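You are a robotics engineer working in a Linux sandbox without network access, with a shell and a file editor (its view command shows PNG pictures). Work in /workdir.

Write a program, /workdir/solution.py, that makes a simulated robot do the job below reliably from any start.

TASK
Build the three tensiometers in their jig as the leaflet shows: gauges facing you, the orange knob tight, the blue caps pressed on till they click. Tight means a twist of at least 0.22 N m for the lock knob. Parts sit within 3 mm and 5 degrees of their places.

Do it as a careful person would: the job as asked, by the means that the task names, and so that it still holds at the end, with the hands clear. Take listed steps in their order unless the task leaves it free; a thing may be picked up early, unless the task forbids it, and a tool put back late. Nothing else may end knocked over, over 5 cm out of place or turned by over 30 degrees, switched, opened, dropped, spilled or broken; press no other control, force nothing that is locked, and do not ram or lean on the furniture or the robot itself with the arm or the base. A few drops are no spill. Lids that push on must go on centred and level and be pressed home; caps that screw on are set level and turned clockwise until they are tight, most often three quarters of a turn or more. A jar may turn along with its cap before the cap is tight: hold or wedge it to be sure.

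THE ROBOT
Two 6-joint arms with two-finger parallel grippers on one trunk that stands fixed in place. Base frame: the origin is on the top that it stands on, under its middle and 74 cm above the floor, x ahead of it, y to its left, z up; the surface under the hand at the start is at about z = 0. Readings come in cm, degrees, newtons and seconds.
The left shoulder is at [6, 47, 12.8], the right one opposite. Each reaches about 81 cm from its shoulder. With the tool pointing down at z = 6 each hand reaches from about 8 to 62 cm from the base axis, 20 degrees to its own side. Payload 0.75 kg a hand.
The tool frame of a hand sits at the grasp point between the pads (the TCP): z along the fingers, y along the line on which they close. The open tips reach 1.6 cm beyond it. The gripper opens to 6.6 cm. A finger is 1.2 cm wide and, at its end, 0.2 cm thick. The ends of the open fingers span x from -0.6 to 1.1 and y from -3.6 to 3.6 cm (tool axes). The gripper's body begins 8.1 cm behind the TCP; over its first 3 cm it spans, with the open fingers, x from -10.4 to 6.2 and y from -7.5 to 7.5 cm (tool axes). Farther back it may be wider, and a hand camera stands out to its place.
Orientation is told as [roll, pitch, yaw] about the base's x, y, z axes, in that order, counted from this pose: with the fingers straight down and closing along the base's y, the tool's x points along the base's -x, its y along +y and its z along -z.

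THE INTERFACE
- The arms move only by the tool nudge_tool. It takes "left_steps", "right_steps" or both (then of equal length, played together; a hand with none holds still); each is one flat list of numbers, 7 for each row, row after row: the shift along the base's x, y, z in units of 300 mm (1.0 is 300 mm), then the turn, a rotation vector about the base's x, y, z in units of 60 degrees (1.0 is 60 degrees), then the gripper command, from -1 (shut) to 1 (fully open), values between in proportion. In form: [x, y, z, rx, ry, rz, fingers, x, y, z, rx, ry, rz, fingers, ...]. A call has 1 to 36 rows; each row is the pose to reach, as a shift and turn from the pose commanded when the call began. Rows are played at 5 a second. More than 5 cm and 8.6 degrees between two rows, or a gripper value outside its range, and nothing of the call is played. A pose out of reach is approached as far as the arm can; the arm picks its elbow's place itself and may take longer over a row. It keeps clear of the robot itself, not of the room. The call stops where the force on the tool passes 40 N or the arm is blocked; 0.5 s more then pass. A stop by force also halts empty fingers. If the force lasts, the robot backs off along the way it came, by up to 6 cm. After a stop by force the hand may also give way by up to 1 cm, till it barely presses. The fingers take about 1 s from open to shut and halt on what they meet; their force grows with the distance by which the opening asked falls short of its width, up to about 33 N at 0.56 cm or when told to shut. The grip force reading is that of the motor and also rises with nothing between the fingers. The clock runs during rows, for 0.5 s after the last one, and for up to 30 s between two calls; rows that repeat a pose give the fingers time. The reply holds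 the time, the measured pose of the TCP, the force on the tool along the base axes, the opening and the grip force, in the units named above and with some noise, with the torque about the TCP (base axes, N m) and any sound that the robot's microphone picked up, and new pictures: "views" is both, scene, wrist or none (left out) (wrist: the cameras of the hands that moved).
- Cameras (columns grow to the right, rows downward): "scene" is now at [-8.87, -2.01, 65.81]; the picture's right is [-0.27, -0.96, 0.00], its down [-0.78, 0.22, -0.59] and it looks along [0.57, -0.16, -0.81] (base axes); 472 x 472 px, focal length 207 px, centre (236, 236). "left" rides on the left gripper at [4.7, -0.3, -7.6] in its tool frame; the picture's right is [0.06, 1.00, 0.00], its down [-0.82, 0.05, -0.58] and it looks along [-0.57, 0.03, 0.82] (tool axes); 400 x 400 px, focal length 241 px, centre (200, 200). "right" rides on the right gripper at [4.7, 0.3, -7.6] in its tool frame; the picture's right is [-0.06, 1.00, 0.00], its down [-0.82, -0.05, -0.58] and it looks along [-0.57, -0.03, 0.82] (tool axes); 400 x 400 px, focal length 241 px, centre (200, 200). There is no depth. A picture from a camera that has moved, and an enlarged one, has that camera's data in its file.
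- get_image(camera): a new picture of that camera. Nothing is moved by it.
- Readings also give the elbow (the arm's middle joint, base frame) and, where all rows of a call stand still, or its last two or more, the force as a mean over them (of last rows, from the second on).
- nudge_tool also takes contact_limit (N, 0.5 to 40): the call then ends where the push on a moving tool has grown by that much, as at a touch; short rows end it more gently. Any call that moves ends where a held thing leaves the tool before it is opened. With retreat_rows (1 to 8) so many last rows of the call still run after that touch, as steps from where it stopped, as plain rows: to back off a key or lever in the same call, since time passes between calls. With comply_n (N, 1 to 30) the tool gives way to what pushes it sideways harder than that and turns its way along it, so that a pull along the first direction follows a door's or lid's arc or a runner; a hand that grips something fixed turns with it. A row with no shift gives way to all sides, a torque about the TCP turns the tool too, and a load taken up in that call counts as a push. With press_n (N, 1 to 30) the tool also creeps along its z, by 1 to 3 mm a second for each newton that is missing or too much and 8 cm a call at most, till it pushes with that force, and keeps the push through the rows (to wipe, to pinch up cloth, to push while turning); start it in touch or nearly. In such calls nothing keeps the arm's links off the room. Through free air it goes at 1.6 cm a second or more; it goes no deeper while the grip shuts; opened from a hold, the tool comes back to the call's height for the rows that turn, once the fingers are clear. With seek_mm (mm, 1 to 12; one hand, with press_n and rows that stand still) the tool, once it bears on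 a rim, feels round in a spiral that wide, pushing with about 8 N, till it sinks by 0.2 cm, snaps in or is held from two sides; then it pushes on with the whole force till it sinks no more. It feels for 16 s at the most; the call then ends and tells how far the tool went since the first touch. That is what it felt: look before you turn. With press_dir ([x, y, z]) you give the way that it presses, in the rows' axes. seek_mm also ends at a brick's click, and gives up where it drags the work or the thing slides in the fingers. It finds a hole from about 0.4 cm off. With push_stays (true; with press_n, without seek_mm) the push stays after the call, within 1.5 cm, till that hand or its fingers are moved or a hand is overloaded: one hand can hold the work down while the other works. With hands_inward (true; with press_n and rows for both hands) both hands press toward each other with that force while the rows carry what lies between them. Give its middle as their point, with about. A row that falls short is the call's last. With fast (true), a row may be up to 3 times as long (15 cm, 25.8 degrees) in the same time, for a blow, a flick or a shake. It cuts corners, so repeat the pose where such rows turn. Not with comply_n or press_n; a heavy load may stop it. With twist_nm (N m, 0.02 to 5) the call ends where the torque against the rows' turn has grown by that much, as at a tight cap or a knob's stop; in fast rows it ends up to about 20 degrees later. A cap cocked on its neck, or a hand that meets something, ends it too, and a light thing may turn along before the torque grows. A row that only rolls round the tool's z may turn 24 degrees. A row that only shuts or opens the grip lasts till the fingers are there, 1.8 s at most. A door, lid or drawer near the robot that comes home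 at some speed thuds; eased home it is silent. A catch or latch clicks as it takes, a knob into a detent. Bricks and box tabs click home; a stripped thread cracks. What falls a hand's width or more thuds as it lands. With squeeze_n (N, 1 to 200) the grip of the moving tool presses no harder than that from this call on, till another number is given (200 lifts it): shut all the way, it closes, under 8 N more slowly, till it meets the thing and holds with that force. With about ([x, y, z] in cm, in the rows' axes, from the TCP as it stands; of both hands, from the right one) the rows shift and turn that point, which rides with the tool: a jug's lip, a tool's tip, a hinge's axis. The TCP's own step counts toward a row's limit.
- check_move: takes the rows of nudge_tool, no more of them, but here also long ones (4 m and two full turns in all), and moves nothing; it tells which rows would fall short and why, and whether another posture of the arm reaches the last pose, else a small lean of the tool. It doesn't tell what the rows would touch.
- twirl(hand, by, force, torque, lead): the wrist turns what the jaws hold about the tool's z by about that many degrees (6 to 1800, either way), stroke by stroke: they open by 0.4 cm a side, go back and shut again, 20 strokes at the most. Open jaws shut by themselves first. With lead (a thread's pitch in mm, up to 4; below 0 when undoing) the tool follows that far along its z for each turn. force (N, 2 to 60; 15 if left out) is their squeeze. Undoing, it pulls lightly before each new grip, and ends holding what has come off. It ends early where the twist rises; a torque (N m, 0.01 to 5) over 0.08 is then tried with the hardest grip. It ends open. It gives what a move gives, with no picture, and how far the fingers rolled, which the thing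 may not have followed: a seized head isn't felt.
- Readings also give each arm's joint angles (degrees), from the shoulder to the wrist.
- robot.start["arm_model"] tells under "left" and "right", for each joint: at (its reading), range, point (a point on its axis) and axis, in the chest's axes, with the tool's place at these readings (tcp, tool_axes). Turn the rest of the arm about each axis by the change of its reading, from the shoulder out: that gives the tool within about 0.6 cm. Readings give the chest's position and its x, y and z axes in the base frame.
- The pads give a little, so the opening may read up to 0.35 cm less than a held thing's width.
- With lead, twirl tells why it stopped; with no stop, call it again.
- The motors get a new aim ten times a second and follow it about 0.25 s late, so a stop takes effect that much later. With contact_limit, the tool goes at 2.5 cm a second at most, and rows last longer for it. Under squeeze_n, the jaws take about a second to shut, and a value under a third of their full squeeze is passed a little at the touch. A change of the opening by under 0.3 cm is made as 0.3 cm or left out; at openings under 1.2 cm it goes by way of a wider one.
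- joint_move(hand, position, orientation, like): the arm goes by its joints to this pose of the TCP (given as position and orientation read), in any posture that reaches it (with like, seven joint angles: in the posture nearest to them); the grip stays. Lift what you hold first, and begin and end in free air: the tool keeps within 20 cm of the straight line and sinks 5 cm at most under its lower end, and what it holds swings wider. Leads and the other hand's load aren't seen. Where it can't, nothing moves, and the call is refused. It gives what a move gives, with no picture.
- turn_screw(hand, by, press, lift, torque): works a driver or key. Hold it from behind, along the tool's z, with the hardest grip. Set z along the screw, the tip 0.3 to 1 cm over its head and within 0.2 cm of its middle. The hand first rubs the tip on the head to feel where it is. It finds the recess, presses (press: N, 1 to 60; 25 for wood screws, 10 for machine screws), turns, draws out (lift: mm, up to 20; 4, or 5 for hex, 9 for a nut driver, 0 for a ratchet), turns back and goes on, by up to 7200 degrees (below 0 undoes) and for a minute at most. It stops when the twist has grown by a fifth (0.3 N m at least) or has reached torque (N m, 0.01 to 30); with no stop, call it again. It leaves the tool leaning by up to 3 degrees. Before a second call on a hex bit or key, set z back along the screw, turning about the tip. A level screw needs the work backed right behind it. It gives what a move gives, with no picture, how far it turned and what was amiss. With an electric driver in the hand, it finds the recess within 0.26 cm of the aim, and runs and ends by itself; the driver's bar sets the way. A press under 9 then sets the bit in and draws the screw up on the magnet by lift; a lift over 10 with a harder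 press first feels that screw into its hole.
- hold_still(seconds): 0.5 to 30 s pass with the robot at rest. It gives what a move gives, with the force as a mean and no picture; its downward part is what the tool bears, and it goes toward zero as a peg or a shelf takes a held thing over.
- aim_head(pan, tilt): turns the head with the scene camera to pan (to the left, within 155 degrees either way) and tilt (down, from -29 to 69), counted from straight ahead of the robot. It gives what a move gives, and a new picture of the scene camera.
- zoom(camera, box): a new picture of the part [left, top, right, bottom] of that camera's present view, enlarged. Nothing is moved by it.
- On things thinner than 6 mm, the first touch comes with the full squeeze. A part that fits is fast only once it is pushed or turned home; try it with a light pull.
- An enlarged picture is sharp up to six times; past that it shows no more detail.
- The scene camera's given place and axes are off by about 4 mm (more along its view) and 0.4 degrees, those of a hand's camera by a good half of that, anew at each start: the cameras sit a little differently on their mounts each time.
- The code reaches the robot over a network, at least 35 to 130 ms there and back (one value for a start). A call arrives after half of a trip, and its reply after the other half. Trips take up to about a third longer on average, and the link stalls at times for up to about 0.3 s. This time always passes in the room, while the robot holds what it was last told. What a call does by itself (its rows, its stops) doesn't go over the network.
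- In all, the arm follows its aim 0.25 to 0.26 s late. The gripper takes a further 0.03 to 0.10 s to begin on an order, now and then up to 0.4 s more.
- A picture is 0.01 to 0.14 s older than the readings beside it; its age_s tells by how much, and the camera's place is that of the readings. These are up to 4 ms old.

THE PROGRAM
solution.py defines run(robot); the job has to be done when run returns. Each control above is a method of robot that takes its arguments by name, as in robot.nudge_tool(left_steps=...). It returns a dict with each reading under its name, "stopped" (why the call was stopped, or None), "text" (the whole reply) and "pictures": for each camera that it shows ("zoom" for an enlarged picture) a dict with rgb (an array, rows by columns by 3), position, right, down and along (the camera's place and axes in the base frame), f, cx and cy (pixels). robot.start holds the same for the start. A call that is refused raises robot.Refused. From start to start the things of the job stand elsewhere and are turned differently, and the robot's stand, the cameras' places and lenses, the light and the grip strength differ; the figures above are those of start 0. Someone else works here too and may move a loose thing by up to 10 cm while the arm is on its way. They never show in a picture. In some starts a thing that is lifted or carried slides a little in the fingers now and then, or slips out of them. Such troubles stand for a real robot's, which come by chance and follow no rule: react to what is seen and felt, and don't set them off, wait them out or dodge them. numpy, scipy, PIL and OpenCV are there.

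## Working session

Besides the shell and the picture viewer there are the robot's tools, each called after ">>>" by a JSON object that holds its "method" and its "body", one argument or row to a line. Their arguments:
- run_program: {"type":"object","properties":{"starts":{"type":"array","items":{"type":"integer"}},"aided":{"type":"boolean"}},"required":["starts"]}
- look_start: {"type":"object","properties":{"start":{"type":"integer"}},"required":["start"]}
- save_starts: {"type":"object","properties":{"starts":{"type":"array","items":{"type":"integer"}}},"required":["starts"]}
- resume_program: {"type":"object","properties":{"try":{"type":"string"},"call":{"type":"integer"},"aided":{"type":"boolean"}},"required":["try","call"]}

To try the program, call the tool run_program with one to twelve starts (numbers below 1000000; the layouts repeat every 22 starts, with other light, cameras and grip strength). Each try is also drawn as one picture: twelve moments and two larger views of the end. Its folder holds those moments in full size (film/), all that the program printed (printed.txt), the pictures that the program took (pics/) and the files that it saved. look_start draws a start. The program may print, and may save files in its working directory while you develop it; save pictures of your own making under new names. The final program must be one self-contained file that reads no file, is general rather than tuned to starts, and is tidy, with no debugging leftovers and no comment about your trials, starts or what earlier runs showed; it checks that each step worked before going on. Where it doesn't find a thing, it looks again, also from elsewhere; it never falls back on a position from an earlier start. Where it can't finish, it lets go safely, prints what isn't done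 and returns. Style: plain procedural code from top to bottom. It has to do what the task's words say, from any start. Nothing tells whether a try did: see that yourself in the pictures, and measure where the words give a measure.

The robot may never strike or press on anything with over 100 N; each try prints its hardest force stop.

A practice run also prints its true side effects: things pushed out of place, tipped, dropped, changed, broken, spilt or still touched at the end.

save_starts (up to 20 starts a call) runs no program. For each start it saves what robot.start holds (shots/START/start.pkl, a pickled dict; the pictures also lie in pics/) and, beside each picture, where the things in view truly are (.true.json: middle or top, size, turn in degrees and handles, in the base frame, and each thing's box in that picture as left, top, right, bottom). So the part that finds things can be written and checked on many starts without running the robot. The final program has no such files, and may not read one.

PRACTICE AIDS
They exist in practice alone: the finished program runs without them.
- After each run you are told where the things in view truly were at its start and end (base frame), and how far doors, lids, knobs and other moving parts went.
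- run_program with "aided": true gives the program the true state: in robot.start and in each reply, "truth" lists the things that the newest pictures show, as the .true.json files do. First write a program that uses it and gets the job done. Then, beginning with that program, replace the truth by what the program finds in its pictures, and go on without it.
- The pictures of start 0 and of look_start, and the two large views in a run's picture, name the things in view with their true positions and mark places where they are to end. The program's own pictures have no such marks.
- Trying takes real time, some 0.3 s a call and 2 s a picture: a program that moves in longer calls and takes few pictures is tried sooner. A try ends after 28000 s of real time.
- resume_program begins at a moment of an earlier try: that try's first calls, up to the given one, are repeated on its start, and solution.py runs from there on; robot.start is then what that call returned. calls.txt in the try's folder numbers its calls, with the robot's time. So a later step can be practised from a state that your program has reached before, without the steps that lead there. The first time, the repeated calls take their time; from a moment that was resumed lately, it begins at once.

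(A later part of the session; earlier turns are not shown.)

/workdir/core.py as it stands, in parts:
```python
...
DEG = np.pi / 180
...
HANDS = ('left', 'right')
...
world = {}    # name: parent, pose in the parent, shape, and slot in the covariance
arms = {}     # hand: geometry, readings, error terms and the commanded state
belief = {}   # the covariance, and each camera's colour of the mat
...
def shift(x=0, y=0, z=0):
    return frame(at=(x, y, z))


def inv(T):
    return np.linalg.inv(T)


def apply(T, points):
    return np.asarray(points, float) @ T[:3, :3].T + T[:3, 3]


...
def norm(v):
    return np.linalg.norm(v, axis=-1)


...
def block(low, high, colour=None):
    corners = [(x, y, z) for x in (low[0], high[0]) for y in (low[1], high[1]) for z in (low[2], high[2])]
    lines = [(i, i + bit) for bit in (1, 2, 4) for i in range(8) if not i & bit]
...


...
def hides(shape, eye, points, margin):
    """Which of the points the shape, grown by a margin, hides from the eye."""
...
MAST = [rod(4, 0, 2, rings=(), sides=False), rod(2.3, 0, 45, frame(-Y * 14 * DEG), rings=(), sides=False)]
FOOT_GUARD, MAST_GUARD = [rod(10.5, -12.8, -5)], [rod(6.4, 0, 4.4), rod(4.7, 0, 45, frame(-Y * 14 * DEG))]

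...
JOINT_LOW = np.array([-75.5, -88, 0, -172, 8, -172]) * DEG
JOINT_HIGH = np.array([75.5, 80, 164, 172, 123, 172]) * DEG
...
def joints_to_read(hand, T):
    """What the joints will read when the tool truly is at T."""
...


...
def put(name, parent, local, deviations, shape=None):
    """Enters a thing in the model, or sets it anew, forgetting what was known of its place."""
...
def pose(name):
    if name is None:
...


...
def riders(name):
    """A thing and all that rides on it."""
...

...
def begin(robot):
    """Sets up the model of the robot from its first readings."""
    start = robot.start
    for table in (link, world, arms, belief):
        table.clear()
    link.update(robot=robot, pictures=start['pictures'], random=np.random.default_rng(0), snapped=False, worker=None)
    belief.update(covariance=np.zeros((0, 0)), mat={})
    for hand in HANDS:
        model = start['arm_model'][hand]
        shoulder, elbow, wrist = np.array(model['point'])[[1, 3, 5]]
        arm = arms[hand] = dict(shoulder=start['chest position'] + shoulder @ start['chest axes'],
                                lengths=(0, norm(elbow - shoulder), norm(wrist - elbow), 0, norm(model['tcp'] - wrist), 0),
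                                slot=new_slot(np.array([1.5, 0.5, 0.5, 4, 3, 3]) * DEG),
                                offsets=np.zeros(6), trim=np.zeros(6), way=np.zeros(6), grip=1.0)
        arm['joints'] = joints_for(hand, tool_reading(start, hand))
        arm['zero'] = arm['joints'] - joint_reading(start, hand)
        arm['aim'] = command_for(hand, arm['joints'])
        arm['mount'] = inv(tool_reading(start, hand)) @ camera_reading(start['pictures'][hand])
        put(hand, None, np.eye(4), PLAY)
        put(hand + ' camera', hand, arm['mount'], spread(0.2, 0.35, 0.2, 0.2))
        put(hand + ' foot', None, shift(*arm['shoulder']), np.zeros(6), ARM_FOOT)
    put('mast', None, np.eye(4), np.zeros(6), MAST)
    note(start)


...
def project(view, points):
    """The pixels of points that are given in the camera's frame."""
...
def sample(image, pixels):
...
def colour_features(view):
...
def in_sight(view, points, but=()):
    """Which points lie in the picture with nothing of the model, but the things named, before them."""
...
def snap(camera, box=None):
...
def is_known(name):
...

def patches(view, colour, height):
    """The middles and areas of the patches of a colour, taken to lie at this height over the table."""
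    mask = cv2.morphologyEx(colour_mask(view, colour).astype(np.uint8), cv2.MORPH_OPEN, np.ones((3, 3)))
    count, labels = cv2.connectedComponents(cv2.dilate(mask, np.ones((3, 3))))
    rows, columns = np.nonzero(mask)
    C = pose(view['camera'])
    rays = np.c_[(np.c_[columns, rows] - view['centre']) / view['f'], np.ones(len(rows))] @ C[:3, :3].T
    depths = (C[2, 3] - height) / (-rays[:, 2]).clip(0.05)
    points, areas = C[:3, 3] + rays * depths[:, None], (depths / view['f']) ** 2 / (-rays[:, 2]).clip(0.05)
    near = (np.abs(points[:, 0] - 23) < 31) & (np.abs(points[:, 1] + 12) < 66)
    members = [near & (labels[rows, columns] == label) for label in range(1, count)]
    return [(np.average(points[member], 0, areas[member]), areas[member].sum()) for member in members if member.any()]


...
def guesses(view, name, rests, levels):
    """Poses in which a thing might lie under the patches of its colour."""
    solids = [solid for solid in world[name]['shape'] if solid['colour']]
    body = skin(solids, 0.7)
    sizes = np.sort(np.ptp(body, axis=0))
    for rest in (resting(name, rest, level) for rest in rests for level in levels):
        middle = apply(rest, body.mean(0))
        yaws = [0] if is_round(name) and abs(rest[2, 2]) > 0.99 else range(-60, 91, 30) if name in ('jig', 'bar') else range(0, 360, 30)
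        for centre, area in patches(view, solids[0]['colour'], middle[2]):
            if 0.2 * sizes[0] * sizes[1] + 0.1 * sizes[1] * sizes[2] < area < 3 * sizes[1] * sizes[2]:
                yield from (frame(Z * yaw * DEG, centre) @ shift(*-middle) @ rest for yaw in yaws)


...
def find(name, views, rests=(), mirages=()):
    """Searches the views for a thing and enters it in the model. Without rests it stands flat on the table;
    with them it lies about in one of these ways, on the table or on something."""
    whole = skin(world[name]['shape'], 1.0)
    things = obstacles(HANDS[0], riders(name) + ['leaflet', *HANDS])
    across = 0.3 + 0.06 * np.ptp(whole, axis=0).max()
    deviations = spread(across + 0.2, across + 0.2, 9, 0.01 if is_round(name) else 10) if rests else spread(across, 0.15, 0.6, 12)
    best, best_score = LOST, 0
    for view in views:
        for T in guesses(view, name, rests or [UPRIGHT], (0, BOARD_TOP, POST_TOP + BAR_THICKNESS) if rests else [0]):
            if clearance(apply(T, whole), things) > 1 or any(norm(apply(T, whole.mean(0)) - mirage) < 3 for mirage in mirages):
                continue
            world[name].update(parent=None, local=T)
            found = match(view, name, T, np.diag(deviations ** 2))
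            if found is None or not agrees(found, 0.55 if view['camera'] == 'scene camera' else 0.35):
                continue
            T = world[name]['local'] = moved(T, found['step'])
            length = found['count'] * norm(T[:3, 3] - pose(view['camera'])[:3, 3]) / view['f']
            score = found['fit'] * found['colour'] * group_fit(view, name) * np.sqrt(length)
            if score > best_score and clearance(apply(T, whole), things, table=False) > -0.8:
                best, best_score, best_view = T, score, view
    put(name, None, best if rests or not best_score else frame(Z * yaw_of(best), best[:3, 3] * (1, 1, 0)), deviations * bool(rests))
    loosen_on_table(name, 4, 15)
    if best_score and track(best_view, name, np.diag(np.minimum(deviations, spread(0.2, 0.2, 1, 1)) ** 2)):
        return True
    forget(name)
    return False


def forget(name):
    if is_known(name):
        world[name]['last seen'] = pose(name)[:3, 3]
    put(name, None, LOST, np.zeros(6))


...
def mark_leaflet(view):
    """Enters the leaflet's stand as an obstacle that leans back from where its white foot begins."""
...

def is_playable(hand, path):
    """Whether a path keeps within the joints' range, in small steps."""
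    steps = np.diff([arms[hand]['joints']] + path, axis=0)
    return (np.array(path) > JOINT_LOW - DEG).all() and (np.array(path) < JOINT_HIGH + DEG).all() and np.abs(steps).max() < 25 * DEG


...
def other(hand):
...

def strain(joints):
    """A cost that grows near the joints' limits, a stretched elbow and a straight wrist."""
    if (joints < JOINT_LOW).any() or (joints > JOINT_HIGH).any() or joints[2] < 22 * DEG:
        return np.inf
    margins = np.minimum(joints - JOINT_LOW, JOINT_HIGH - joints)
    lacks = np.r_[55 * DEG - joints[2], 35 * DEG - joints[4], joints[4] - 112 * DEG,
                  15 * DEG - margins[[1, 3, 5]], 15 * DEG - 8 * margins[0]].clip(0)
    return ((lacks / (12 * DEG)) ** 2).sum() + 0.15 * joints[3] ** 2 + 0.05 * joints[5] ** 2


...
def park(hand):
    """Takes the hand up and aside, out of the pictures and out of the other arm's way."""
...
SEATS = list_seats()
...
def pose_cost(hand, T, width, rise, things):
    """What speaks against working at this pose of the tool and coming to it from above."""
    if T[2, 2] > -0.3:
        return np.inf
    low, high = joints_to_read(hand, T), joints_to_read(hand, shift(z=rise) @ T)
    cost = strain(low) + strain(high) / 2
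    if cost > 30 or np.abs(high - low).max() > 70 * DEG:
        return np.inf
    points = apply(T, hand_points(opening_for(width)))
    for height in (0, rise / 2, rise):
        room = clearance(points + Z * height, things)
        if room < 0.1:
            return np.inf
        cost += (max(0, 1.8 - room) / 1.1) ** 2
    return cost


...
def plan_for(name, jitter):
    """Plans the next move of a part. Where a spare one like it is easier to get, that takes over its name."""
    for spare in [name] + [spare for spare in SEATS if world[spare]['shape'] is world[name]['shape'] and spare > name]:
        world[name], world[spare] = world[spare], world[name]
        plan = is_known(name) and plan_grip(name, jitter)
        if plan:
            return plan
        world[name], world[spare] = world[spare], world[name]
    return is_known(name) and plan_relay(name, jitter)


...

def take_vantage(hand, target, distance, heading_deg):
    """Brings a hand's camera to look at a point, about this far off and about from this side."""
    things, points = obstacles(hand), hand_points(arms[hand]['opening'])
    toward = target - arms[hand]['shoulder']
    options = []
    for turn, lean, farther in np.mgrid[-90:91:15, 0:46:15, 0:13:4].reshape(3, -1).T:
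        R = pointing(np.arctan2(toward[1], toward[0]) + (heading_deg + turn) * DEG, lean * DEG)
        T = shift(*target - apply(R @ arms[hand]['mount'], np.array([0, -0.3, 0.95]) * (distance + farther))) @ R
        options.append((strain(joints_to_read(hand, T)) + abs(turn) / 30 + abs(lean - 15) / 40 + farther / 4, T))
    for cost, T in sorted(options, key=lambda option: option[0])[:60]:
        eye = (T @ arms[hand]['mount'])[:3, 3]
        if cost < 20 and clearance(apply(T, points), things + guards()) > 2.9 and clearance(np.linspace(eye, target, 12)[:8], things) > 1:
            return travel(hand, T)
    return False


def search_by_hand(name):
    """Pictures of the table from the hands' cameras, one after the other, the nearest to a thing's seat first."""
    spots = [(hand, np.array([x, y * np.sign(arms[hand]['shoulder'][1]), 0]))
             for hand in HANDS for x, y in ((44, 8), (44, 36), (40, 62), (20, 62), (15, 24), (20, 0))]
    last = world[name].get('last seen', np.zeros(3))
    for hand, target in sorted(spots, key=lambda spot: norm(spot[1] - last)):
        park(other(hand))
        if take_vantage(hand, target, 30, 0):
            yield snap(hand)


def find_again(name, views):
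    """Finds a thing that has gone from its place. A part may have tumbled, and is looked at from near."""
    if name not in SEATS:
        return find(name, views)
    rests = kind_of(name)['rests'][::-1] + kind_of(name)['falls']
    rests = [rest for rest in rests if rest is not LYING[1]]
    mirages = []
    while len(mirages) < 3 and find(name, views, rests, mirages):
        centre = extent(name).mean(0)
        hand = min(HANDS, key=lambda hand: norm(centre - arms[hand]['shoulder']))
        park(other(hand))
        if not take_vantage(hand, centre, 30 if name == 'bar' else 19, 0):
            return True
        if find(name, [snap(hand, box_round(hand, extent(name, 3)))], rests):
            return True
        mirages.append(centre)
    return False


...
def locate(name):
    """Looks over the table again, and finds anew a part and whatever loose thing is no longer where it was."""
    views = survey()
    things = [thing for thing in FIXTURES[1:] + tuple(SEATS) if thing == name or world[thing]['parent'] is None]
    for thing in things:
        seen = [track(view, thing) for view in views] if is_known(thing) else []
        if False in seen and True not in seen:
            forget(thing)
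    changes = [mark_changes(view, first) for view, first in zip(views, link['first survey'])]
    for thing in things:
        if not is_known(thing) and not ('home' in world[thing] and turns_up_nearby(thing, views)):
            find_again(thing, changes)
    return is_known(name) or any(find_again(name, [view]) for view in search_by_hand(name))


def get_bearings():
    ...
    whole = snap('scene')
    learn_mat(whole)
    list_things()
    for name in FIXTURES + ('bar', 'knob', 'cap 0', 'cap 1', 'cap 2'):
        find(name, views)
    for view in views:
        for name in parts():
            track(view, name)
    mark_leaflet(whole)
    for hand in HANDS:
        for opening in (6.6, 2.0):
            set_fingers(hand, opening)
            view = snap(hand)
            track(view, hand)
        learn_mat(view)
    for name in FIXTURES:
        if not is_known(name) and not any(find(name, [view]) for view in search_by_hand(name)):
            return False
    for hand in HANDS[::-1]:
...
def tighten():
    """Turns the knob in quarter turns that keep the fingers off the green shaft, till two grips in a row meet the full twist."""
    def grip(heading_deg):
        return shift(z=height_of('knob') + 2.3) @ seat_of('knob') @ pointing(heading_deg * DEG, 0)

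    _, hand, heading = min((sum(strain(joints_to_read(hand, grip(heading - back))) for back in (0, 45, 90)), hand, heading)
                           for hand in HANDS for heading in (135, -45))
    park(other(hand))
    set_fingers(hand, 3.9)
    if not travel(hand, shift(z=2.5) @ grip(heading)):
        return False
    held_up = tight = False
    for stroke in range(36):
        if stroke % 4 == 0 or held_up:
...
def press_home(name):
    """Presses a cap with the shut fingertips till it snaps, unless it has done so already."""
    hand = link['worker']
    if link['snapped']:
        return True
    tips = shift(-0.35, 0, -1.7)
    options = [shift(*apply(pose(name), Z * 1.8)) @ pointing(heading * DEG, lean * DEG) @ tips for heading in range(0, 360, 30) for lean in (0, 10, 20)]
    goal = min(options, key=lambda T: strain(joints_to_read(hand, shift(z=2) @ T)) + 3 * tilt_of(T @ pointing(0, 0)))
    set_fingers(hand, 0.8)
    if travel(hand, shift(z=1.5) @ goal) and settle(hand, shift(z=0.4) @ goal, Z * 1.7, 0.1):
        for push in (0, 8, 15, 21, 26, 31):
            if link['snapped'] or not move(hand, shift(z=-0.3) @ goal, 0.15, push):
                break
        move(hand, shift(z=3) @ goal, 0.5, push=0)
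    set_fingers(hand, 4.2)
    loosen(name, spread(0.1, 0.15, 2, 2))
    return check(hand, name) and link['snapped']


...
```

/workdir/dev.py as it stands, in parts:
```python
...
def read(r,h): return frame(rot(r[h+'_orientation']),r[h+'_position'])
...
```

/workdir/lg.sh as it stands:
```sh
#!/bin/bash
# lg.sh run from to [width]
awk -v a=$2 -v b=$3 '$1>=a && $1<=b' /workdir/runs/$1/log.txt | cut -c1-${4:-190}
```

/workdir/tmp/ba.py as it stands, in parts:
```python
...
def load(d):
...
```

```bash
cd /workdir && grep -nE "cap" runs/027_start42/log.txt | grep -E "FIND|look scene|LOCATE|FIT|PLAN|TAKE" | cut -c1-230 | head -50; grep -E "FIT|LOWER \['bar" runs/027_start42/log.txt | cut -c1-120;  ./lg.sh 027_start24 670 694
```

```text
8:7 FIND cap 0 True [ 28.96 -43.94  -0.  ] tilt 0 yaw 0 fit 0.87 col 1.00
9:7 FIND cap 1 True [ 20.29 -45.73  -0.  ] tilt 0 yaw 0 fit 0.88 col 1.00
10:7 FIND cap 2 True [ 20.31 -45.75  -0.  ] tilt 0 yaw -0 fit 0.86 col 1.00
591:515 PLAN cap 0 right at [ 28.74 -44.29  -0.  ] tilt 0 (head 45 lean 15 z 2.2) (head 30 lean 15 z 19.3) spin 0 w 2.40
602:525 TAKE ['cap 0'] True
607:529 look scene jig + 0.75,0.98 d0.03 | head 0 + 0.84,1.00 d0.10 | cap 0 ? 
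628:547 look scene jig + 0.75,0.98 d0.02 | cap 0 + 0.83,1.00 d0.02 
630:547 FIT cap 0 True [ 0.02  0.02  0.04  1.02 -4.07 -1.81] t 1007.70
637:551 PLAN cap 1 right at [ 20.07 -46.04  -0.  ] tilt 0 (head 0 lean -0 z 2.1) (head 15 lean -0 z 21.2) spin 0 w 2.40
648:561 TAKE ['cap 1'] True
653:565 look scene jig + 0.78,0.98 d0.04 | head 1 + 0.85,0.98 d0.05 | cap 1 + 0.87,1.00 d0.02 
676:585 look scene jig + 0.79,0.97 d0.01 | cap 1 + 0.87,1.00 d0.04 
678:585 FIT cap 1 True [ 0.01 -0.03  0.05  0.43 -4.36 -2.67] t 1059.80
684:588 PLAN cap 2 right at [ 20.08 -46.05  -0.  ] tilt 0 (head -0 lean -0 z 2.1) (head 15 lean -0 z 23.2) spin 0 w 2.40
688:591 TAKE ['cap 2'] False
690:595 FIND cap 2 False
691:595 FIND_AGAIN ['cap 2'] False
694:597 FIND cap 2 False
695:597 FIND_AGAIN ['cap 2'] False
698:599 FIND cap 2 False
699:599 FIND_AGAIN ['cap 2'] False
702:601 FIND cap 2 False
703:601 FIND_AGAIN ['cap 2'] False
706:603 FIND cap 2 False
707:603 FIND_AGAIN ['cap 2'] False
710:605 FIND cap 2 True [ 30.17 -14.17  13.3 ] tilt 102 yaw -143 fit 0.63 col 1.00
713:607 FIND cap 2 False
714:607 FIND cap 2 True [ 23.9  -16.4    1.31] tilt 90 yaw 64 fit 0.71 col 1.00
717:609 FIND cap 2 False
718:609 FIND cap 2 True [ 16.05 -22.41   1.43] tilt 88 yaw 31 fit 0.66 col 1.00
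721:611 FIND cap 2 False
722:611 FIND_AGAIN ['cap 2'] False
726:614 FIND cap 2 False
727:614 FIND_AGAIN ['cap 2'] False
731:617 FIND cap 2 False
732:617 FIND_AGAIN ['cap 2'] False
736:620 FIND cap 2 False
737:620 FIND_AGAIN ['cap 2'] False
750:623 FIND cap 2 False
751:623 FIND_AGAIN ['cap 2'] False
756:625 FIND cap 2 False
757:625 FIND_AGAIN ['cap 2'] False
762:627 FIND cap 2 False
763:627 FIND_AGAIN ['cap 2'] False
764:627 LOCATE ['cap 2'] False
765:627 PLAN cap 2 none
769:631 FIND cap 2 False
770:631 FIND_AGAIN ['cap 2'] False
775:633 FIND cap 2 False
776:633 FIND_AGAIN ['cap 2'] False
64 FIT tip 0 True [ 0.05  0.03 -0.02  0.05 -0.22 -0.37] t 120.10
92 FIT tip 1 True [ 0.06  0.03 -0.03  0.1  -0.44 -0.04] t 161.50
119 FIT tip 2 True [ 0.01 -0.01 -0.04  0.04 -0.27  0.23] t 201.00
147 FIT red shaft True [ 0.02 -0.04  0.02  0.06 -0.39  0.43] t 240.20
174 FIT yellow shaft True [-0.02 -0.08  0.01 -0.06 -0.12 -1.15] t 277.40
203 FIT green shaft True [-0.05  0.05  0.06  0.1   0.03 -0.03] t 321.00
242 LOWER ['bar'] 0.04
247 FIT bar True [ 0.08  0.09  0.03 -0.   -0.16  0.03] t 382.40
282 FIT knob True [-0.03  0.04  0.67 -0.01 -1.15 -2.51] t 421.50
455 FIT head 0 True [-0.07  0.01  0.08  0.47 -3.39  0.92] t 874.80
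484 FIT head 1 True [-0.08  0.01  0.06  0.07 -3.68  0.76] t 916.10
514 FIT head 2 True [-0.02  0.03  0.06  0.26 -3.44  0.04] t 957.90
547 FIT cap 0 True [ 0.02  0.02  0.04  1.02 -4.07 -1.81] t 1007.70
585 FIT cap 1 True [ 0.01 -0.03  0.05  0.43 -4.36 -2.67] t 1059.80
663 FIT cap 2 False [ -30.05   29.9  -221.05    0.      0.      0.21] t 1225.30
759 FIT cap 2 False [ -30.05   29.9  -221.06    0.      0.      0.21] t 1431.50
670 look scene jig + 0.83,0.96 d0.03 | cap 1 + 0.86,1.00 d0.01 
670 CHECK ['right', 'cap 1'] True
670 FIT cap 1 True [-0.01 -0.01  0.05  0.73 -3.74 -0.52] t 1134.50
670 PRESS_HOME ['cap 1'] True
670 CHECKPOINT cap 2 670
671   text: right hand would fall short: row 3 (row 3: the arm would meet the robot's body; short by 1.9 cm and 0.0 degrees; no clear posture reaches the last pose from here; it does with th
672   text: right hand would fall short: row 3 (row 3: the arm would meet the robot's body; short by 0.6 cm and 0.0 degrees; another posture of the arm reaches the last pose)
673   text: right hand would fall short: row 3 (row 3: the arm would meet the robot's body; short by 2.0 cm and 0.0 degrees; no clear posture reaches the last pose from here; it does with th
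674   text: every row is in reach
675   text: right hand would fall short: row 3 (row 3: the arm would meet the robot's body; short by 2.6 cm and 0.0 degrees; no clear posture reaches the last pose from here; it does with th
676   text: right hand would fall short: row 3 (row 3: the arm would meet the robot's body; short by 3.2 cm and 0.0 degrees; no clear posture reaches the last pose from here; it does with th
677   text: right hand would fall short: row 3 (row 3: the arm would meet the robot's body; short by 3.1 cm and 0.0 degrees; no clear posture reaches the last pose from here; it does with th
678   text: right hand would fall short: row 3 (row 3: the arm would meet the robot's body; short by 2.5 cm and 0.0 degrees; no clear posture reaches the last pose from here; it does with th
679   text: right hand would fall short: row 3 (row 3: the arm would meet the robot's body; short by 1.8 cm and 0.0 degrees; no clear posture reaches the last pose from here; it does with th
680   text: right hand would fall short: row 3 (row 3: the arm would meet the robot's body; short by 0.4 cm and 0.0 degrees; no clear posture reaches the last pose from here; it does with th
681   text: every row is in reach
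682   text: every row is in reach
682 PLAN cap 2 right at [ 20.78 -40.11  -0.  ] tilt 0 (head 15 lean -0 z 2.1) (head 1 lean -0 z 23.1) spin 0 w 2.40
683 fingers right 4.20 4.20 0.00
684 travel right True t 1145.90 q [ 23. -15. 140.   0.  59.   7.] miss [0.22 0.05 0.01]
685 look right cap 2 NO 0.00,0.00 d0.00 
685 TAKE ['cap 2'] False
686 travel right True t 1149.30 q [ -1. -19.  96.   0.  96.  -2.] miss [-0.12  0.25 -0.37]
689 FIND cap 2 False
689 FIND_AGAIN ['cap 2'] False
690 travel right True t 1154.00 q [ 68. -41. 126.   0.  84.  -2.] miss [ 0.24 -0.13  0.28]
690 TAKE_VANTAGE ['right'] True
691 FIND cap 2 True [ 32.28 -35.65   1.47] tilt 178 yaw 180 fit 0.80 col 1.00
692 travel right True t 1157.60 q [ 22. -14. 129.   0.  54.  -2.] miss [-0.09  0.19 -0.15]
692 TAKE_VANTAGE ['right'] True
693 FIND cap 2 True [ 31.99 -35.62  -0.  ] tilt 1 yaw 8 fit 0.84 col 1.00
693 FIND_AGAIN ['cap 2'] True
693 LOCATE ['cap 2'] True
693 PLAN cap 2 right at [ 31.99 -35.62  -0.  ] tilt 1 (head 23 lean 15 z 2.2) (head 16 lean 15 z 23.2) spin 0 w 2.40
694 fingers right 4.20 4.20 0.20
```

View /workdir/runs/027_start42/film.png

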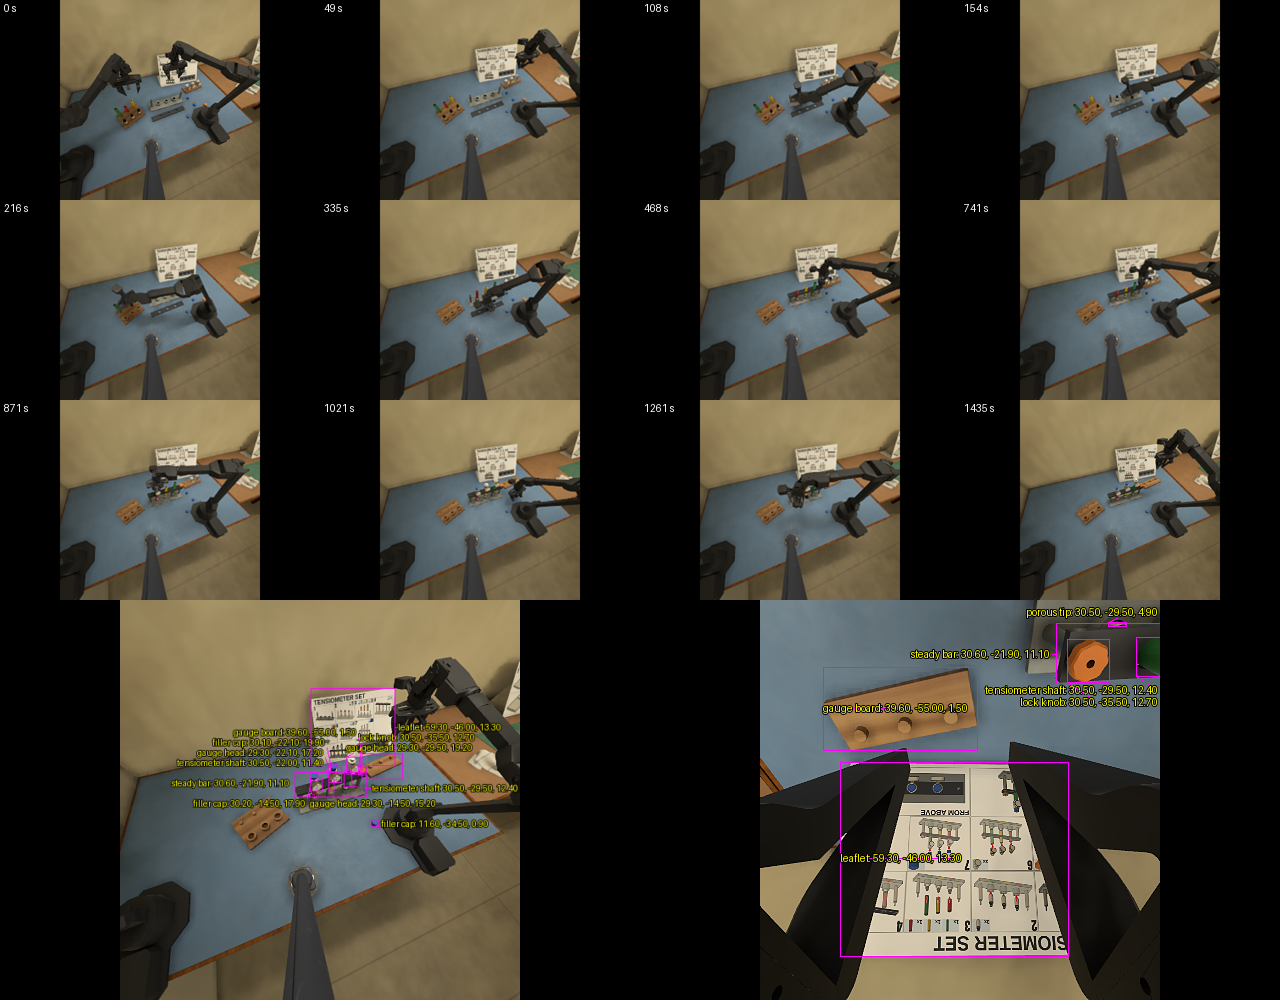

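```bash
cd /workdir && ./lg.sh 027_start42 592 627 150 | grep -v "FIND_AGAIN\|text"; ls runs/027_start42/pics | awk -F_ '$1>=592 && $1<=627' | grep png | tr '\n' ' '
```

```text
592 travel right True t 1073.80 q [ -2. -18.  95.   5.  93.  -1.] miss [-0.18 -0.17  0.1 ]
595 FIND cap 2 False
596 travel right True t 1078.00 q [-44. -51. 129.   3.  86.   3.] miss [0.03 0.14 0.03]
596 TAKE_VANTAGE ['right'] True
597 FIND cap 2 False
598 travel right True t 1083.20 q [ 68. -41. 127.   5.  79.  -1.] miss [-0.01  0.01 -0.15]
598 TAKE_VANTAGE ['right'] True
599 FIND cap 2 False
600 travel right True t 1087.70 q [-24. -14. 111.   4.  67.   0.] miss [ 0.09 -0.01  0.15]
600 TAKE_VANTAGE ['right'] True
601 FIND cap 2 False
602 travel right True t 1090.60 q [ 16.  -9. 108.   4.  65.  -0.] miss [-0.05  0.27 -0.15]
602 TAKE_VANTAGE ['right'] True
603 FIND cap 2 False
604 travel right True t 1094.40 q [50. 20. 76. -1. 69. 22.] miss [-0.02  0.    0.36]
604 TAKE_VANTAGE ['right'] True
605 FIND cap 2 True [ 30.17 -14.17  13.3 ] tilt 102 yaw -143 fit 0.63 col 1.00
606 travel right True t 1098.10 q [52. 20. 66.  4. 93. -0.] miss [-0.04  0.03  0.13]
606 TAKE_VANTAGE ['right'] True
607 FIND cap 2 False
607 FIND cap 2 True [ 23.9  -16.4    1.31] tilt 90 yaw 64 fit 0.71 col 1.00
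608 travel right True t 1103.00 q [ 70. -11. 133. -19.  33.  43.] miss [ 0.2   0.2  -0.07]
608 TAKE_VANTAGE ['right'] True
609 FIND cap 2 False
609 FIND cap 2 True [ 16.05 -22.41   1.43] tilt 88 yaw 31 fit 0.66 col 1.00
610 travel right True t 1106.10 q [ 66. -18. 130.   5.  52.  -1.] miss [-0.08  0.02 -0.05]
610 TAKE_VANTAGE ['right'] True
611 FIND cap 2 False
612 travel right True t 1110.70 q [ -1. -18.  96.   4.  92.   0.] miss [-0.16 -0.01 -0.33]
613 travel left True t 1115.60 q [-74.   9.  91.   1.  67.  -1.] miss [ 0.19  0.15 -0.18]
613 TAKE_VANTAGE ['left'] True
614 FIND cap 2 False
615 travel left True t 1120.50 q [ -0. -18.  95.   2.  94.  -1.] miss [-0.1  -0.05  0.02]
616 travel right True t 1126.00 q [73.  9. 90.  4. 66. -0.] miss [-0.13  0.1   0.33]
616 TAKE_VANTAGE ['right'] True
617 FIND cap 2 False
618 travel right True t 1131.50 q [ -2. -19.  95.   5.  93.  -1.] miss [-0.26 -0.01  0.07]
619 travel left True t 1135.70 q [-46.  19.  78.   2.  69.  -2.] miss [ 0.01 -0.17 -0.26]
619 TAKE_VANTAGE ['left'] True
620 FIND cap 2 False
621 STOPPED stopped in row 12 (left hand): the arm was blocked (upper arm on something outside); the commanded pose is now the measured one
621 travel left False t 1138.70 q [-62. -22. 112.   2.  76.  -2.] miss [ 5.76 -6.62  2.55]
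621 TAKE_VANTAGE ['left'] False
622 travel left True t 1141.70 q [-17.  -9. 107.   2.  68.  -3.] miss [ 0.03 -0.2   0.55]
622 TAKE_VANTAGE ['left'] True
623 FIND cap 2 False
624 travel left True t 1145.60 q [ 41. -51. 129.   3.  88.  -8.] miss [ 0.11 -0.33  0.2 ]
624 TAKE_VANTAGE ['left'] True
625 FIND cap 2 False
626 travel left True t 1148.50 q [ 23. -14. 112.   2.  67.  -3.] miss [ 0.26  0.01 -0.02]
626 TAKE_VANTAGE ['left'] True
627 FIND cap 2 False
627 LOCATE ['cap 2'] False
627 PLAN cap 2 none
598_zoom.png 599_zoom.png 606_zoom.png 609_zoom.png 617_zoom.png 618_zoom.png 620_zoom.png 
```

```bash
cd /workdir && ls runs/027_start42/pics | grep png | wc -l; ls runs/027_start42/pics | grep png | tail -100 | tr '\n' ' '; sed -n '592,602p' runs/027_start42/calls.txt | cut -c1-150; python3 - <<'EOF'
import cv2,numpy as np,glob
ims=[cv2.resize(cv2.imread(glob.glob(f'/workdir/shots/{s}/pics/*scene.png')[0]),(256,256),interpolation=cv2.INTER_AREA) for s in range(22)]
ims+=[0*ims[0]]*2
cv2.imwrite('/workdir/tmp/a.png',np.vstack([np.hstack(ims[i:i+6]) for i in range(0,24,6)]))
EOF
```

```text
197
533_zoom.png 534_zoom.png 538_zoom.png 540_zoom.png 546_zoom.png 547_zoom.png 549_zoom.png 564_zoom.png 565_zoom.png 570_zoom.png 572_zoom.png 580_zoom.png 581_zoom.png 583_zoom.png 598_zoom.png 599_zoom.png 606_zoom.png 609_zoom.png 617_zoom.png 618_zoom.png 620_zoom.png 637_zoom.png 638_zoom.png 644_zoom.png 646_zoom.png 647_zoom.png 648_zoom.png 651_zoom.png 653_zoom.png 655_zoom.png 657_zoom.png 659_zoom.png 661_zoom.png 663_zoom.png 665_zoom.png 668_zoom.png 671_zoom.png 675_zoom.png 678_zoom.png 680_zoom.png 682_zoom.png 684_zoom.png 685_zoom.png 686_zoom.png 688_zoom.png 690_zoom.png 692_zoom.png 694_zoom.png 696_zoom.png 698_zoom.png 700_zoom.png 702_zoom.png 705_zoom.png 709_zoom.png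 712_zoom.png 715_zoom.png 717_zoom.png 719_zoom.png 721_zoom.png 722_zoom.png 723_zoom.png 725_zoom.png 727_zoom.png 729_zoom.png 732_zoom.png 736_zoom.png 739_zoom.png 743_zoom.png 745_zoom.png 748_zoom.png 750_zoom.png 752_zoom.png 754_zoom.png 755_zoom.png 756_zoom.png 758_zoom.png 760_zoom.png 762_zoom.png 765_zoom.png 769_zoom.png 772_zoom.png 776_zoom.png 778_zoom.png 781_zoom.png 783_zoom.png 785_zoom.png 787_zoom.png 788_zoom.png 789_zoom.png 791_zoom.png 793_zoom.png 795_zoom.png 798_zoom.png 801_zoom.png 805_zoom.png 809_zoom.png 811_zoom.png 814_zoom.png 816_zoom.png 818_zoom.png 592 1073.8 s nudge_tool
593 1073.9 s zoom
594 1074.0 s zoom
595 1074.0 s zoom
596 1078.0 s nudge_tool
597 1078.1 s zoom
598 1083.2 s nudge_tool
599 1083.2 s zoom
600 1087.7 s nudge_tool
601 1087.8 s zoom
602 1090.6 s nudge_tool
```

View /workdir/tmp/a.png

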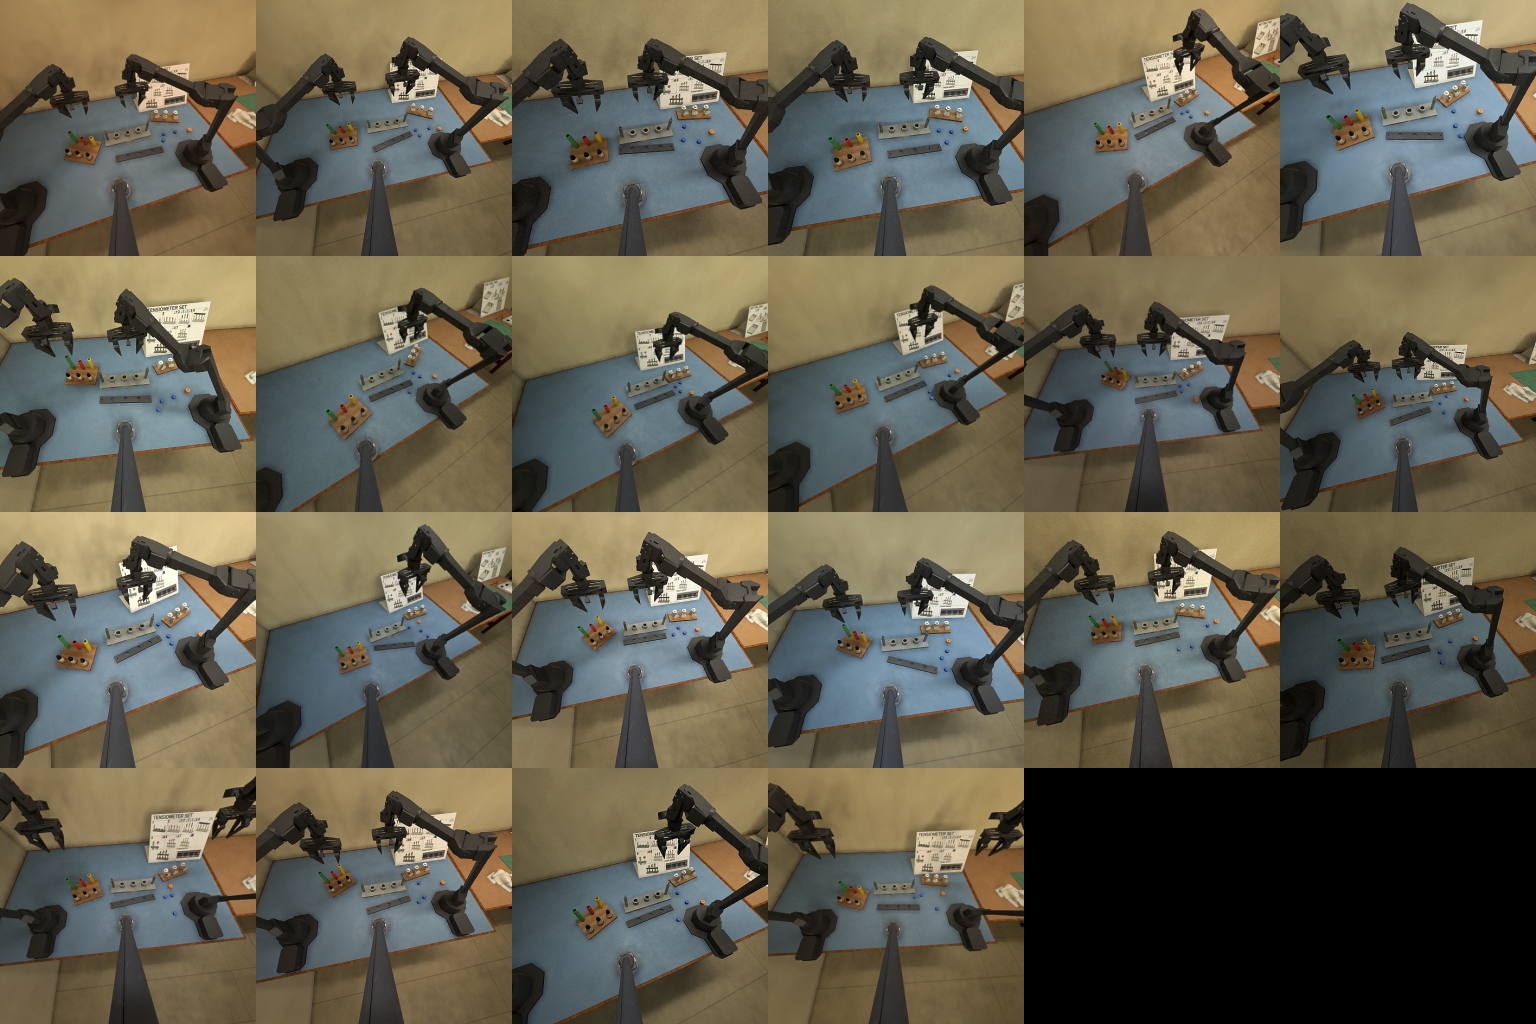

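```bash
cd /workdir && python3 - <<'EOF'
import pickle,glob,numpy as np
for d in sorted(glob.glob('runs/02[4-7]_start*')):
    try: L=pickle.load(open(d+'/log.pkl','rb'))
    except Exception as e: continue
    E=np.array([e['r']['left_elbow'] for e in L if 'left_elbow' in e['r']]); R=np.array([e['r']['right_elbow'] for e in L if 'right_elbow' in e['r']])
    print(d[5:],'L max y %.1f min x %.1f | R min y %.1f min x %.1f'%(E[:,1].max(),E[:,0].min(),R[:,1].min(),R[:,0].min()),[(e['n'],e['r']['left_elbow'],e['r']['left_contact_force']) for e in L if 'blocked' in (e['r'].get('stopped') or '')][:1])
EOF
python3 - <<'EOF'
import cv2,numpy as np
ims=[cv2.resize(cv2.imread(f'/workdir/runs/027_start42/pics/{n}_zoom.png'),(450,450),interpolation=cv2.INTER_AREA) for n in (648,651,653,655,657,659)]
cv2.imwrite('/workdir/tmp/a.png',np.vstack([np.hstack(ims[i:i+3]) for i in range(0,6,3)]))
EOF
```

```text
024_start10 L max y 49.4 min x -3.8 | R min y -51.5 min x -3.9 []
024_start11 L max y 48.9 min x -4.1 | R min y -51.7 min x -3.9 []
024_start12 L max y 49.5 min x -3.9 | R min y -50.9 min x -3.8 []
024_start13 L max y 47.0 min x -4.0 | R min y -53.9 min x -3.7 []
024_start15 L max y 47.3 min x -4.0 | R min y -56.0 min x -3.9 []
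024_start18 L max y 56.3 min x -9.2 | R min y -53.2 min x -4.1 []
024_start21 L max y 59.1 min x -4.3 | R min y -55.4 min x -3.9 []
024_start9 L max y 47.0 min x -4.0 | R min y -52.2 min x -4.0 []
026_start23 L max y 52.0 min x -4.0 | R min y -51.9 min x -3.9 []
026_start24 L max y 52.9 min x -4.0 | R min y -47.1 min x -4.1 []
026_start26 L max y 47.2 min x -4.0 | R min y -53.6 min x -3.9 []
026_start27 L max y 51.4 min x -4.0 | R min y -51.2 min x -4.2 []
026_start30 L max y 47.2 min x -3.8 | R min y -50.8 min x -3.9 []
026_start36 L max y 48.6 min x -4.0 | R min y -48.1 min x -4.1 []
026_start38 L max y 48.1 min x -3.9 | R min y -54.7 min x -4.2 []
026_start39 L max y 52.5 min x -3.9 | R min y -54.5 min x -5.2 []
026_start41 L max y 50.6 min x -4.0 | R min y -50.9 min x -4.0 []
026_start42 L max y 47.1 min x -3.8 | R min y -52.5 min x -3.7 []
027_start24 L max y 53.0 min x -4.2 | R min y -65.6 min x -5.0 []
027_start42 L max y 57.0 min x -12.6 | R min y -65.5 min x -11.9 [(621, [0.7, 57.01, 41.2], [-0.1, -0.8, -2.8])]
```

View /workdir/tmp/a.png

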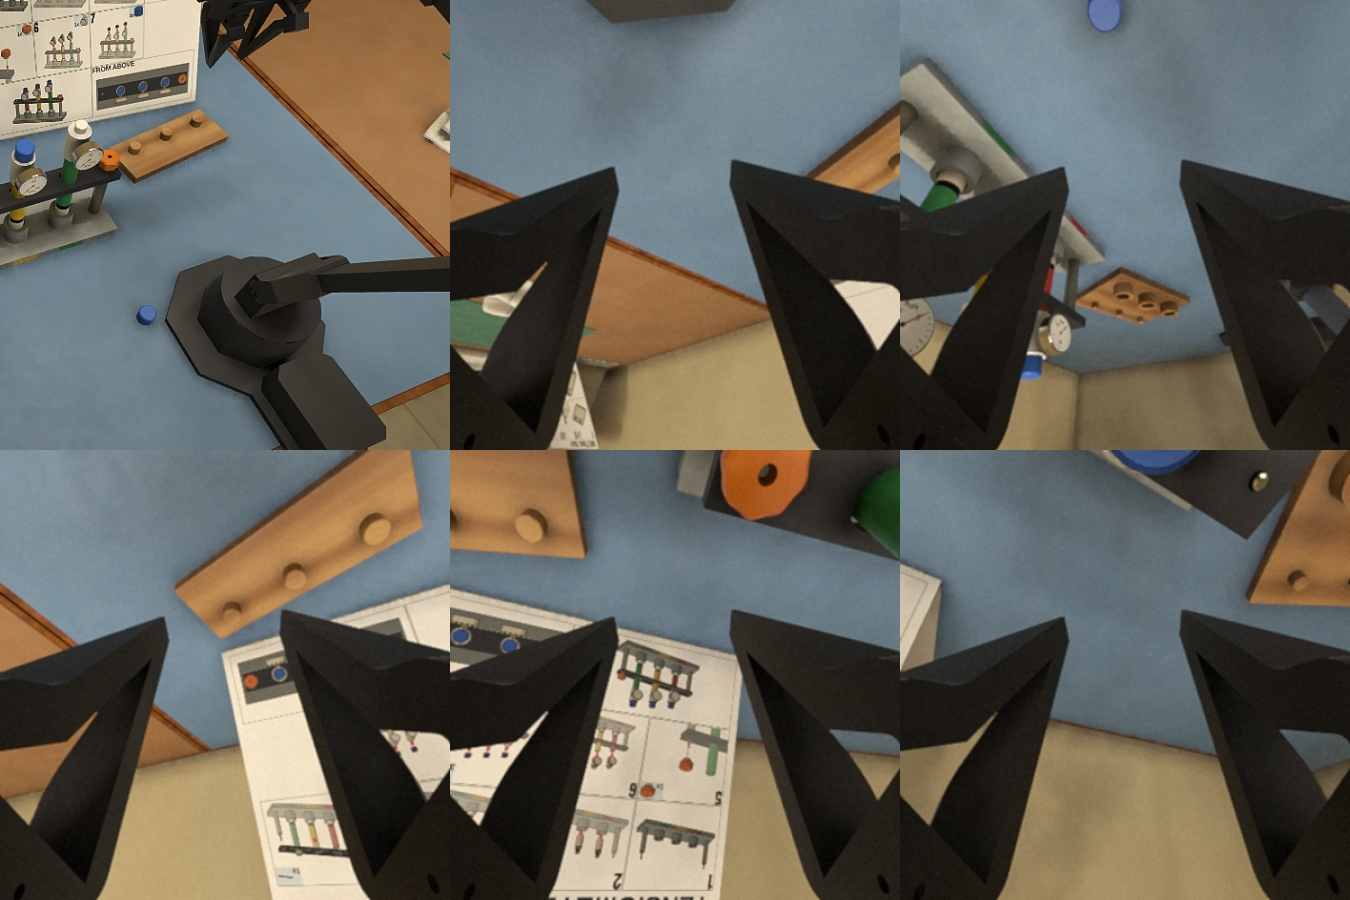

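```bash
cd /workdir && python3 - <<'EOF'
p='src/e_find.py'; s=open(p).read()
s=s.replace('''def patches(view, colour, height):
    """The middles and areas of the patches of a colour, taken to lie at this height over the table."""
''','''def twins_of(name):
    return [twin for twin in SEATS if twin != name and world[twin]['shape'] is world[name]['shape']]


def patches(view, name, colour, height):
    """The middles and areas of the patches of a colour, taken to lie at this height, but for a thing's known twins."""
''')
s=s.replace('''    members = [near & (labels''','''    for back in (inv(pose(twin)) for twin in twins_of(name) if is_known(twin)):
        near &= ~hides(world[name]['shape'], apply(back, C[:3, 3]), apply(back, C[:3, 3] + 200 * rays), 0.4)
    members = [near & (labels''')
s=s.replace("patches(view, solids[0]['colour'], middle[2])","patches(view, name, solids[0]['colour'], middle[2])")
s=s.replace("riders(name) + ['leaflet', *HANDS])","riders(name) + ['leaflet', 'wall', *HANDS])")
s+='''

def mark_wall(view):
    """Enters a wall where the mat is last seen toward the left."""
    points = np.mgrid[35:58:2, 0:110:1, 0:1].reshape(3, -1).T
    points = points[in_sight(view, points)]
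    features = sample(colour_features(view), project(view, apply(inv(pose(view['camera'])), points)))
    on_mat = norm((features - belief['mat'][view['camera']])[:, 1:]) < 0.2
    put('wall', None, shift(y=np.percentile(np.r_[points[on_mat, 1], 60], 99.5)), np.zeros(6), WALL)
'''
open(p,'w').write(s)

p='src/b_things.py'; s=open(p).read()
s=s.replace("FOOT_GUARD, MAST_GUARD =","WALL = [block((-20, 0, 0), (70, 10, 70))]\nFOOT_GUARD, MAST_GUARD =")
open(p,'w').write(s)

p='src/c_model.py'; s=open(p).read()
s=s.replace("""    put('mast', None, np.eye(4), np.zeros(6), MAST)
""","""    put('mast', None, np.eye(4), np.zeros(6), MAST)
    put('wall', None, shift(y=150), np.zeros(6), WALL)
""")
open(p,'w').write(s)
p='src/e_find.py'; s=open(p).read()
s=s.replace("np.zeros(6), WALL)","np.zeros(6))").replace('"""Enters a wall where','"""Sets the wall where')
open(p,'w').write(s)

p='src/f_move.py'; s=open(p).read()
s=s.replace('''def is_playable(hand, path):
    """Whether a path keeps within the joints' range, in small steps."""
    steps = np.diff([arms[hand]['joints']] + path, axis=0)
    return (np.array(path) > JOINT_LOW - DEG).all() and (np.array(path) < JOINT_HIGH + DEG).all() and np.abs(steps).max() < 25 * DEG
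''','''def in_range(hand, joints, slack=0.0):
    """Whether the joints are within their range, with the elbow off the wall."""
    elbow = arms[hand]['shoulder'][1] + arms[hand]['lengths'][1] * np.sin(joints[0]) * np.sin(joints[1])
    return (joints > JOINT_LOW - slack).all() and (joints < JOINT_HIGH + slack).all() and elbow < world['wall']['local'][1, 3] - 5


def is_playable(hand, path):
    steps = np.diff([arms[hand]['joints']] + path, axis=0)
    return all(in_range(hand, joints, DEG) for joints in path) and np.abs(steps).max() < 25 * DEG
''')
s=s.replace('''def strain(joints):
    """A cost that grows near the joints' limits, a stretched elbow and a straight wrist."""
    if (joints < JOINT_LOW).any() or (joints > JOINT_HIGH).any() or joints[2] < 22 * DEG:
''','''def strain(hand, T):
    """A cost for a pose of the tool that grows near the joints' limits, a stretched elbow and a straight wrist."""
    joints = joints_to_read(hand, T)
    if not in_range(hand, joints) or joints[2] < 22 * DEG:
''')
open(p,'w').write(s)

p='src/g_plan.py'; s=open(p).read()
s=s.replace('''    low, high = joints_to_read(hand, T), joints_to_read(hand, shift(z=rise) @ T)
    cost = strain(low) + strain(high) / 2
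    if cost > 30 or np.abs(high - low).max() > 70 * DEG:
''','''    high = shift(z=rise) @ T
    cost = strain(hand, T) + strain(hand, high) / 2
    if cost > 30 or np.abs(joints_to_read(hand, high) - joints_to_read(hand, T)).max() > 70 * DEG:
''')
s=s.replace("[spare for spare in SEATS if world[spare]['shape'] is world[name]['shape'] and spare > name]","[twin for twin in twins_of(name) if twin > name]")
open(p,'w').write(s)

p='src/h_job.py'; s=open(p).read()
s=s.replace("strain(joints_to_read(hand, T))","strain(hand, T)").replace("strain(joints_to_read(hand, grip(heading - back)))","strain(hand, grip(heading - back))").replace("strain(joints_to_read(hand, shift(z=2) @ T))","strain(hand, shift(z=2) @ T)")
s=s.replace("    return is_known(name) or any(find_again(name, [view])","    return is_known(name) or find_again(name, views) or any(find_again(name, [view])")
s=s.replace("    mark_leaflet(whole)\n","    mark_leaflet(whole)\n    mark_wall(whole)\n")
old=s[s.index("def search_by_hand"):s.index("def find_again")]
new='''def search_by_hand(name):
    """Pictures of the table from the hands' cameras, one after the other, beginning where a thing was last seen."""
    last = world[name].get('last seen', np.zeros(3))
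    for target in sorted(np.mgrid[16:45:26, -60:31:22, 0:1].reshape(3, -1).T, key=lambda spot: norm(spot - last)):
        hand = nearest_hand(target)
        park(other(hand))
        if take_vantage(hand, target, 28, 0):
            yield snap(hand)


'''
s=s.replace(old,new)
s=s.replace("hand = min(HANDS, key=lambda hand: norm(centre - arms[hand]['shoulder']))","hand = nearest_hand(centre)")
s=s.replace("def take_vantage(","""def nearest_hand(point):
    return min(HANDS, key=lambda hand: norm(point - arms[hand]['shoulder']))


def take_vantage(""")
open(p,'w').write(s)
EOF
python3 build.py; grep -n "strain(" core.py | cut -c1-140; cat tmp/tfind.py | head -30; cat runs/027_start42/pics/0*_zoom.json | head -c 600; ls runs/027_start42/pics | head -20
```

```text
959:def strain(hand, T):
1116:    cost = strain(hand, T) + strain(hand, high) / 2
1266:        options.append((strain(hand, T) + abs(turn) / 30 + abs(lean - 15) / 40 + farther / 4, T))
1570:    _, hand, heading = min((sum(strain(hand, grip(heading - back)) for back in (0, 45, 90)), hand, heading)
1626:    goal = min(options, key=lambda T: strain(hand, shift(z=2) @ T) + 3 * tilt_of(T @ pointing(0, 0)))
import sys,time,json; sys.path.insert(0,'/workdir')
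from dbg import *
from core import *
import core
m0=core.match; last={}
def m(view,name,T,cov):
    f=m0(view,name,T,cov); last[name]=f; return f
core.match=m
for s in map(int,sys.argv[1:]):
    L=pickle.load(open(f'runs/008_start{s}/log.pkl','rb')); begin(Fake(L[0]['r'])); note(L[3]['r']); list_things(); t=time.time()
    put('scene camera',None,camera_reading(L[3]['r']['pictures']['scene']),spread(.3,.55,.4,.4))
    learn_mat(view_of('scene',L[3]['r']['pictures']['scene']))
    V=[view_of('scene',L[i]['r']['pictures']['zoom']) for i in(4,5,6)]
    tr=json.load(open(f'shots/{s}/pics/000_scene.true.json'))['things']; out=[]
    for n in('jig','shaft board','gauge board','bar','knob','cap 0','cap 1','cap 2'):
        ok=find(n,V); f=last.get(n)
        out.append('%s %d %s'%(n,ok,f and '%.2f/%.2f'%(f['fit'],f['colour'])))
    for v in V:
        for n in world:
            if world[n]['shape'] and n not in HANDS and 'foot' not in n and track(v,n)==False: out.append('!%s %.2f/%.2f'%(n,last[n]['fit'],last[n]['colour']))
    print(s,'%.0fs'%(time.time()-t),'; '.join(out))
    e=[]
    for n in('shaft board','gauge board','bar','knob','cap 0','cap 1','cap 2'):
        d=[pose(n)[:2,3]-x['centre'][:2] for x in tr if n.split()[0] in x['name'].split() and ('board' in n)==('board' in x['name'])]
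        if d: e.append(min(d,key=norm))
    print('  jig',pose('jig')[:2,3],'%.1f'%(yaw_of(pose('jig'))/DEG),np.array(e).T.ravel())
sheet([overlay(v) for v in V],size=640)
{"position": [-9.36, -2.42, 65.42], "right": [-0.3414, -0.9399, 0.0], "down": [-0.7881, 0.2863, -0.545], "along": [0.5122, -0.1861, -0.8384], "f": 499.2, "cx": 473.2, "cy": 104.9, "age_s": 0.098}{"position": [-9.36, -2.42, 65.42], "right": [-0.3414, -0.9399, 0.0], "down": [-0.7881, 0.2863, -0.545], "along": [0.5122, -0.1861, -0.8384], "f": 542.3, "cx": 198.0, "cy": 187.2, "age_s": 0.102}{"position": [-9.36, -2.42, 65.42], "right": [-0.3414, -0.9399, 0.0], "down": [-0.7881, 0.2863, -0.545], "along": [0.5122, -0.1861, -0.8384], "f": 527.1, "cx": -15.8, "cy": 259.7, "age_s": 0.106}{"position": [-000_left.json
000_left.png
000_right.json
000_right.png
000_scene.json
000_scene.png
001_scene.json
001_scene.png
005_zoom.json
005_zoom.png
006_zoom.json
006_zoom.png
007_zoom.json
007_zoom.png
008_zoom.json
008_zoom.png
011_zoom.json
011_zoom.png
013_zoom.json
013_zoom.png
```

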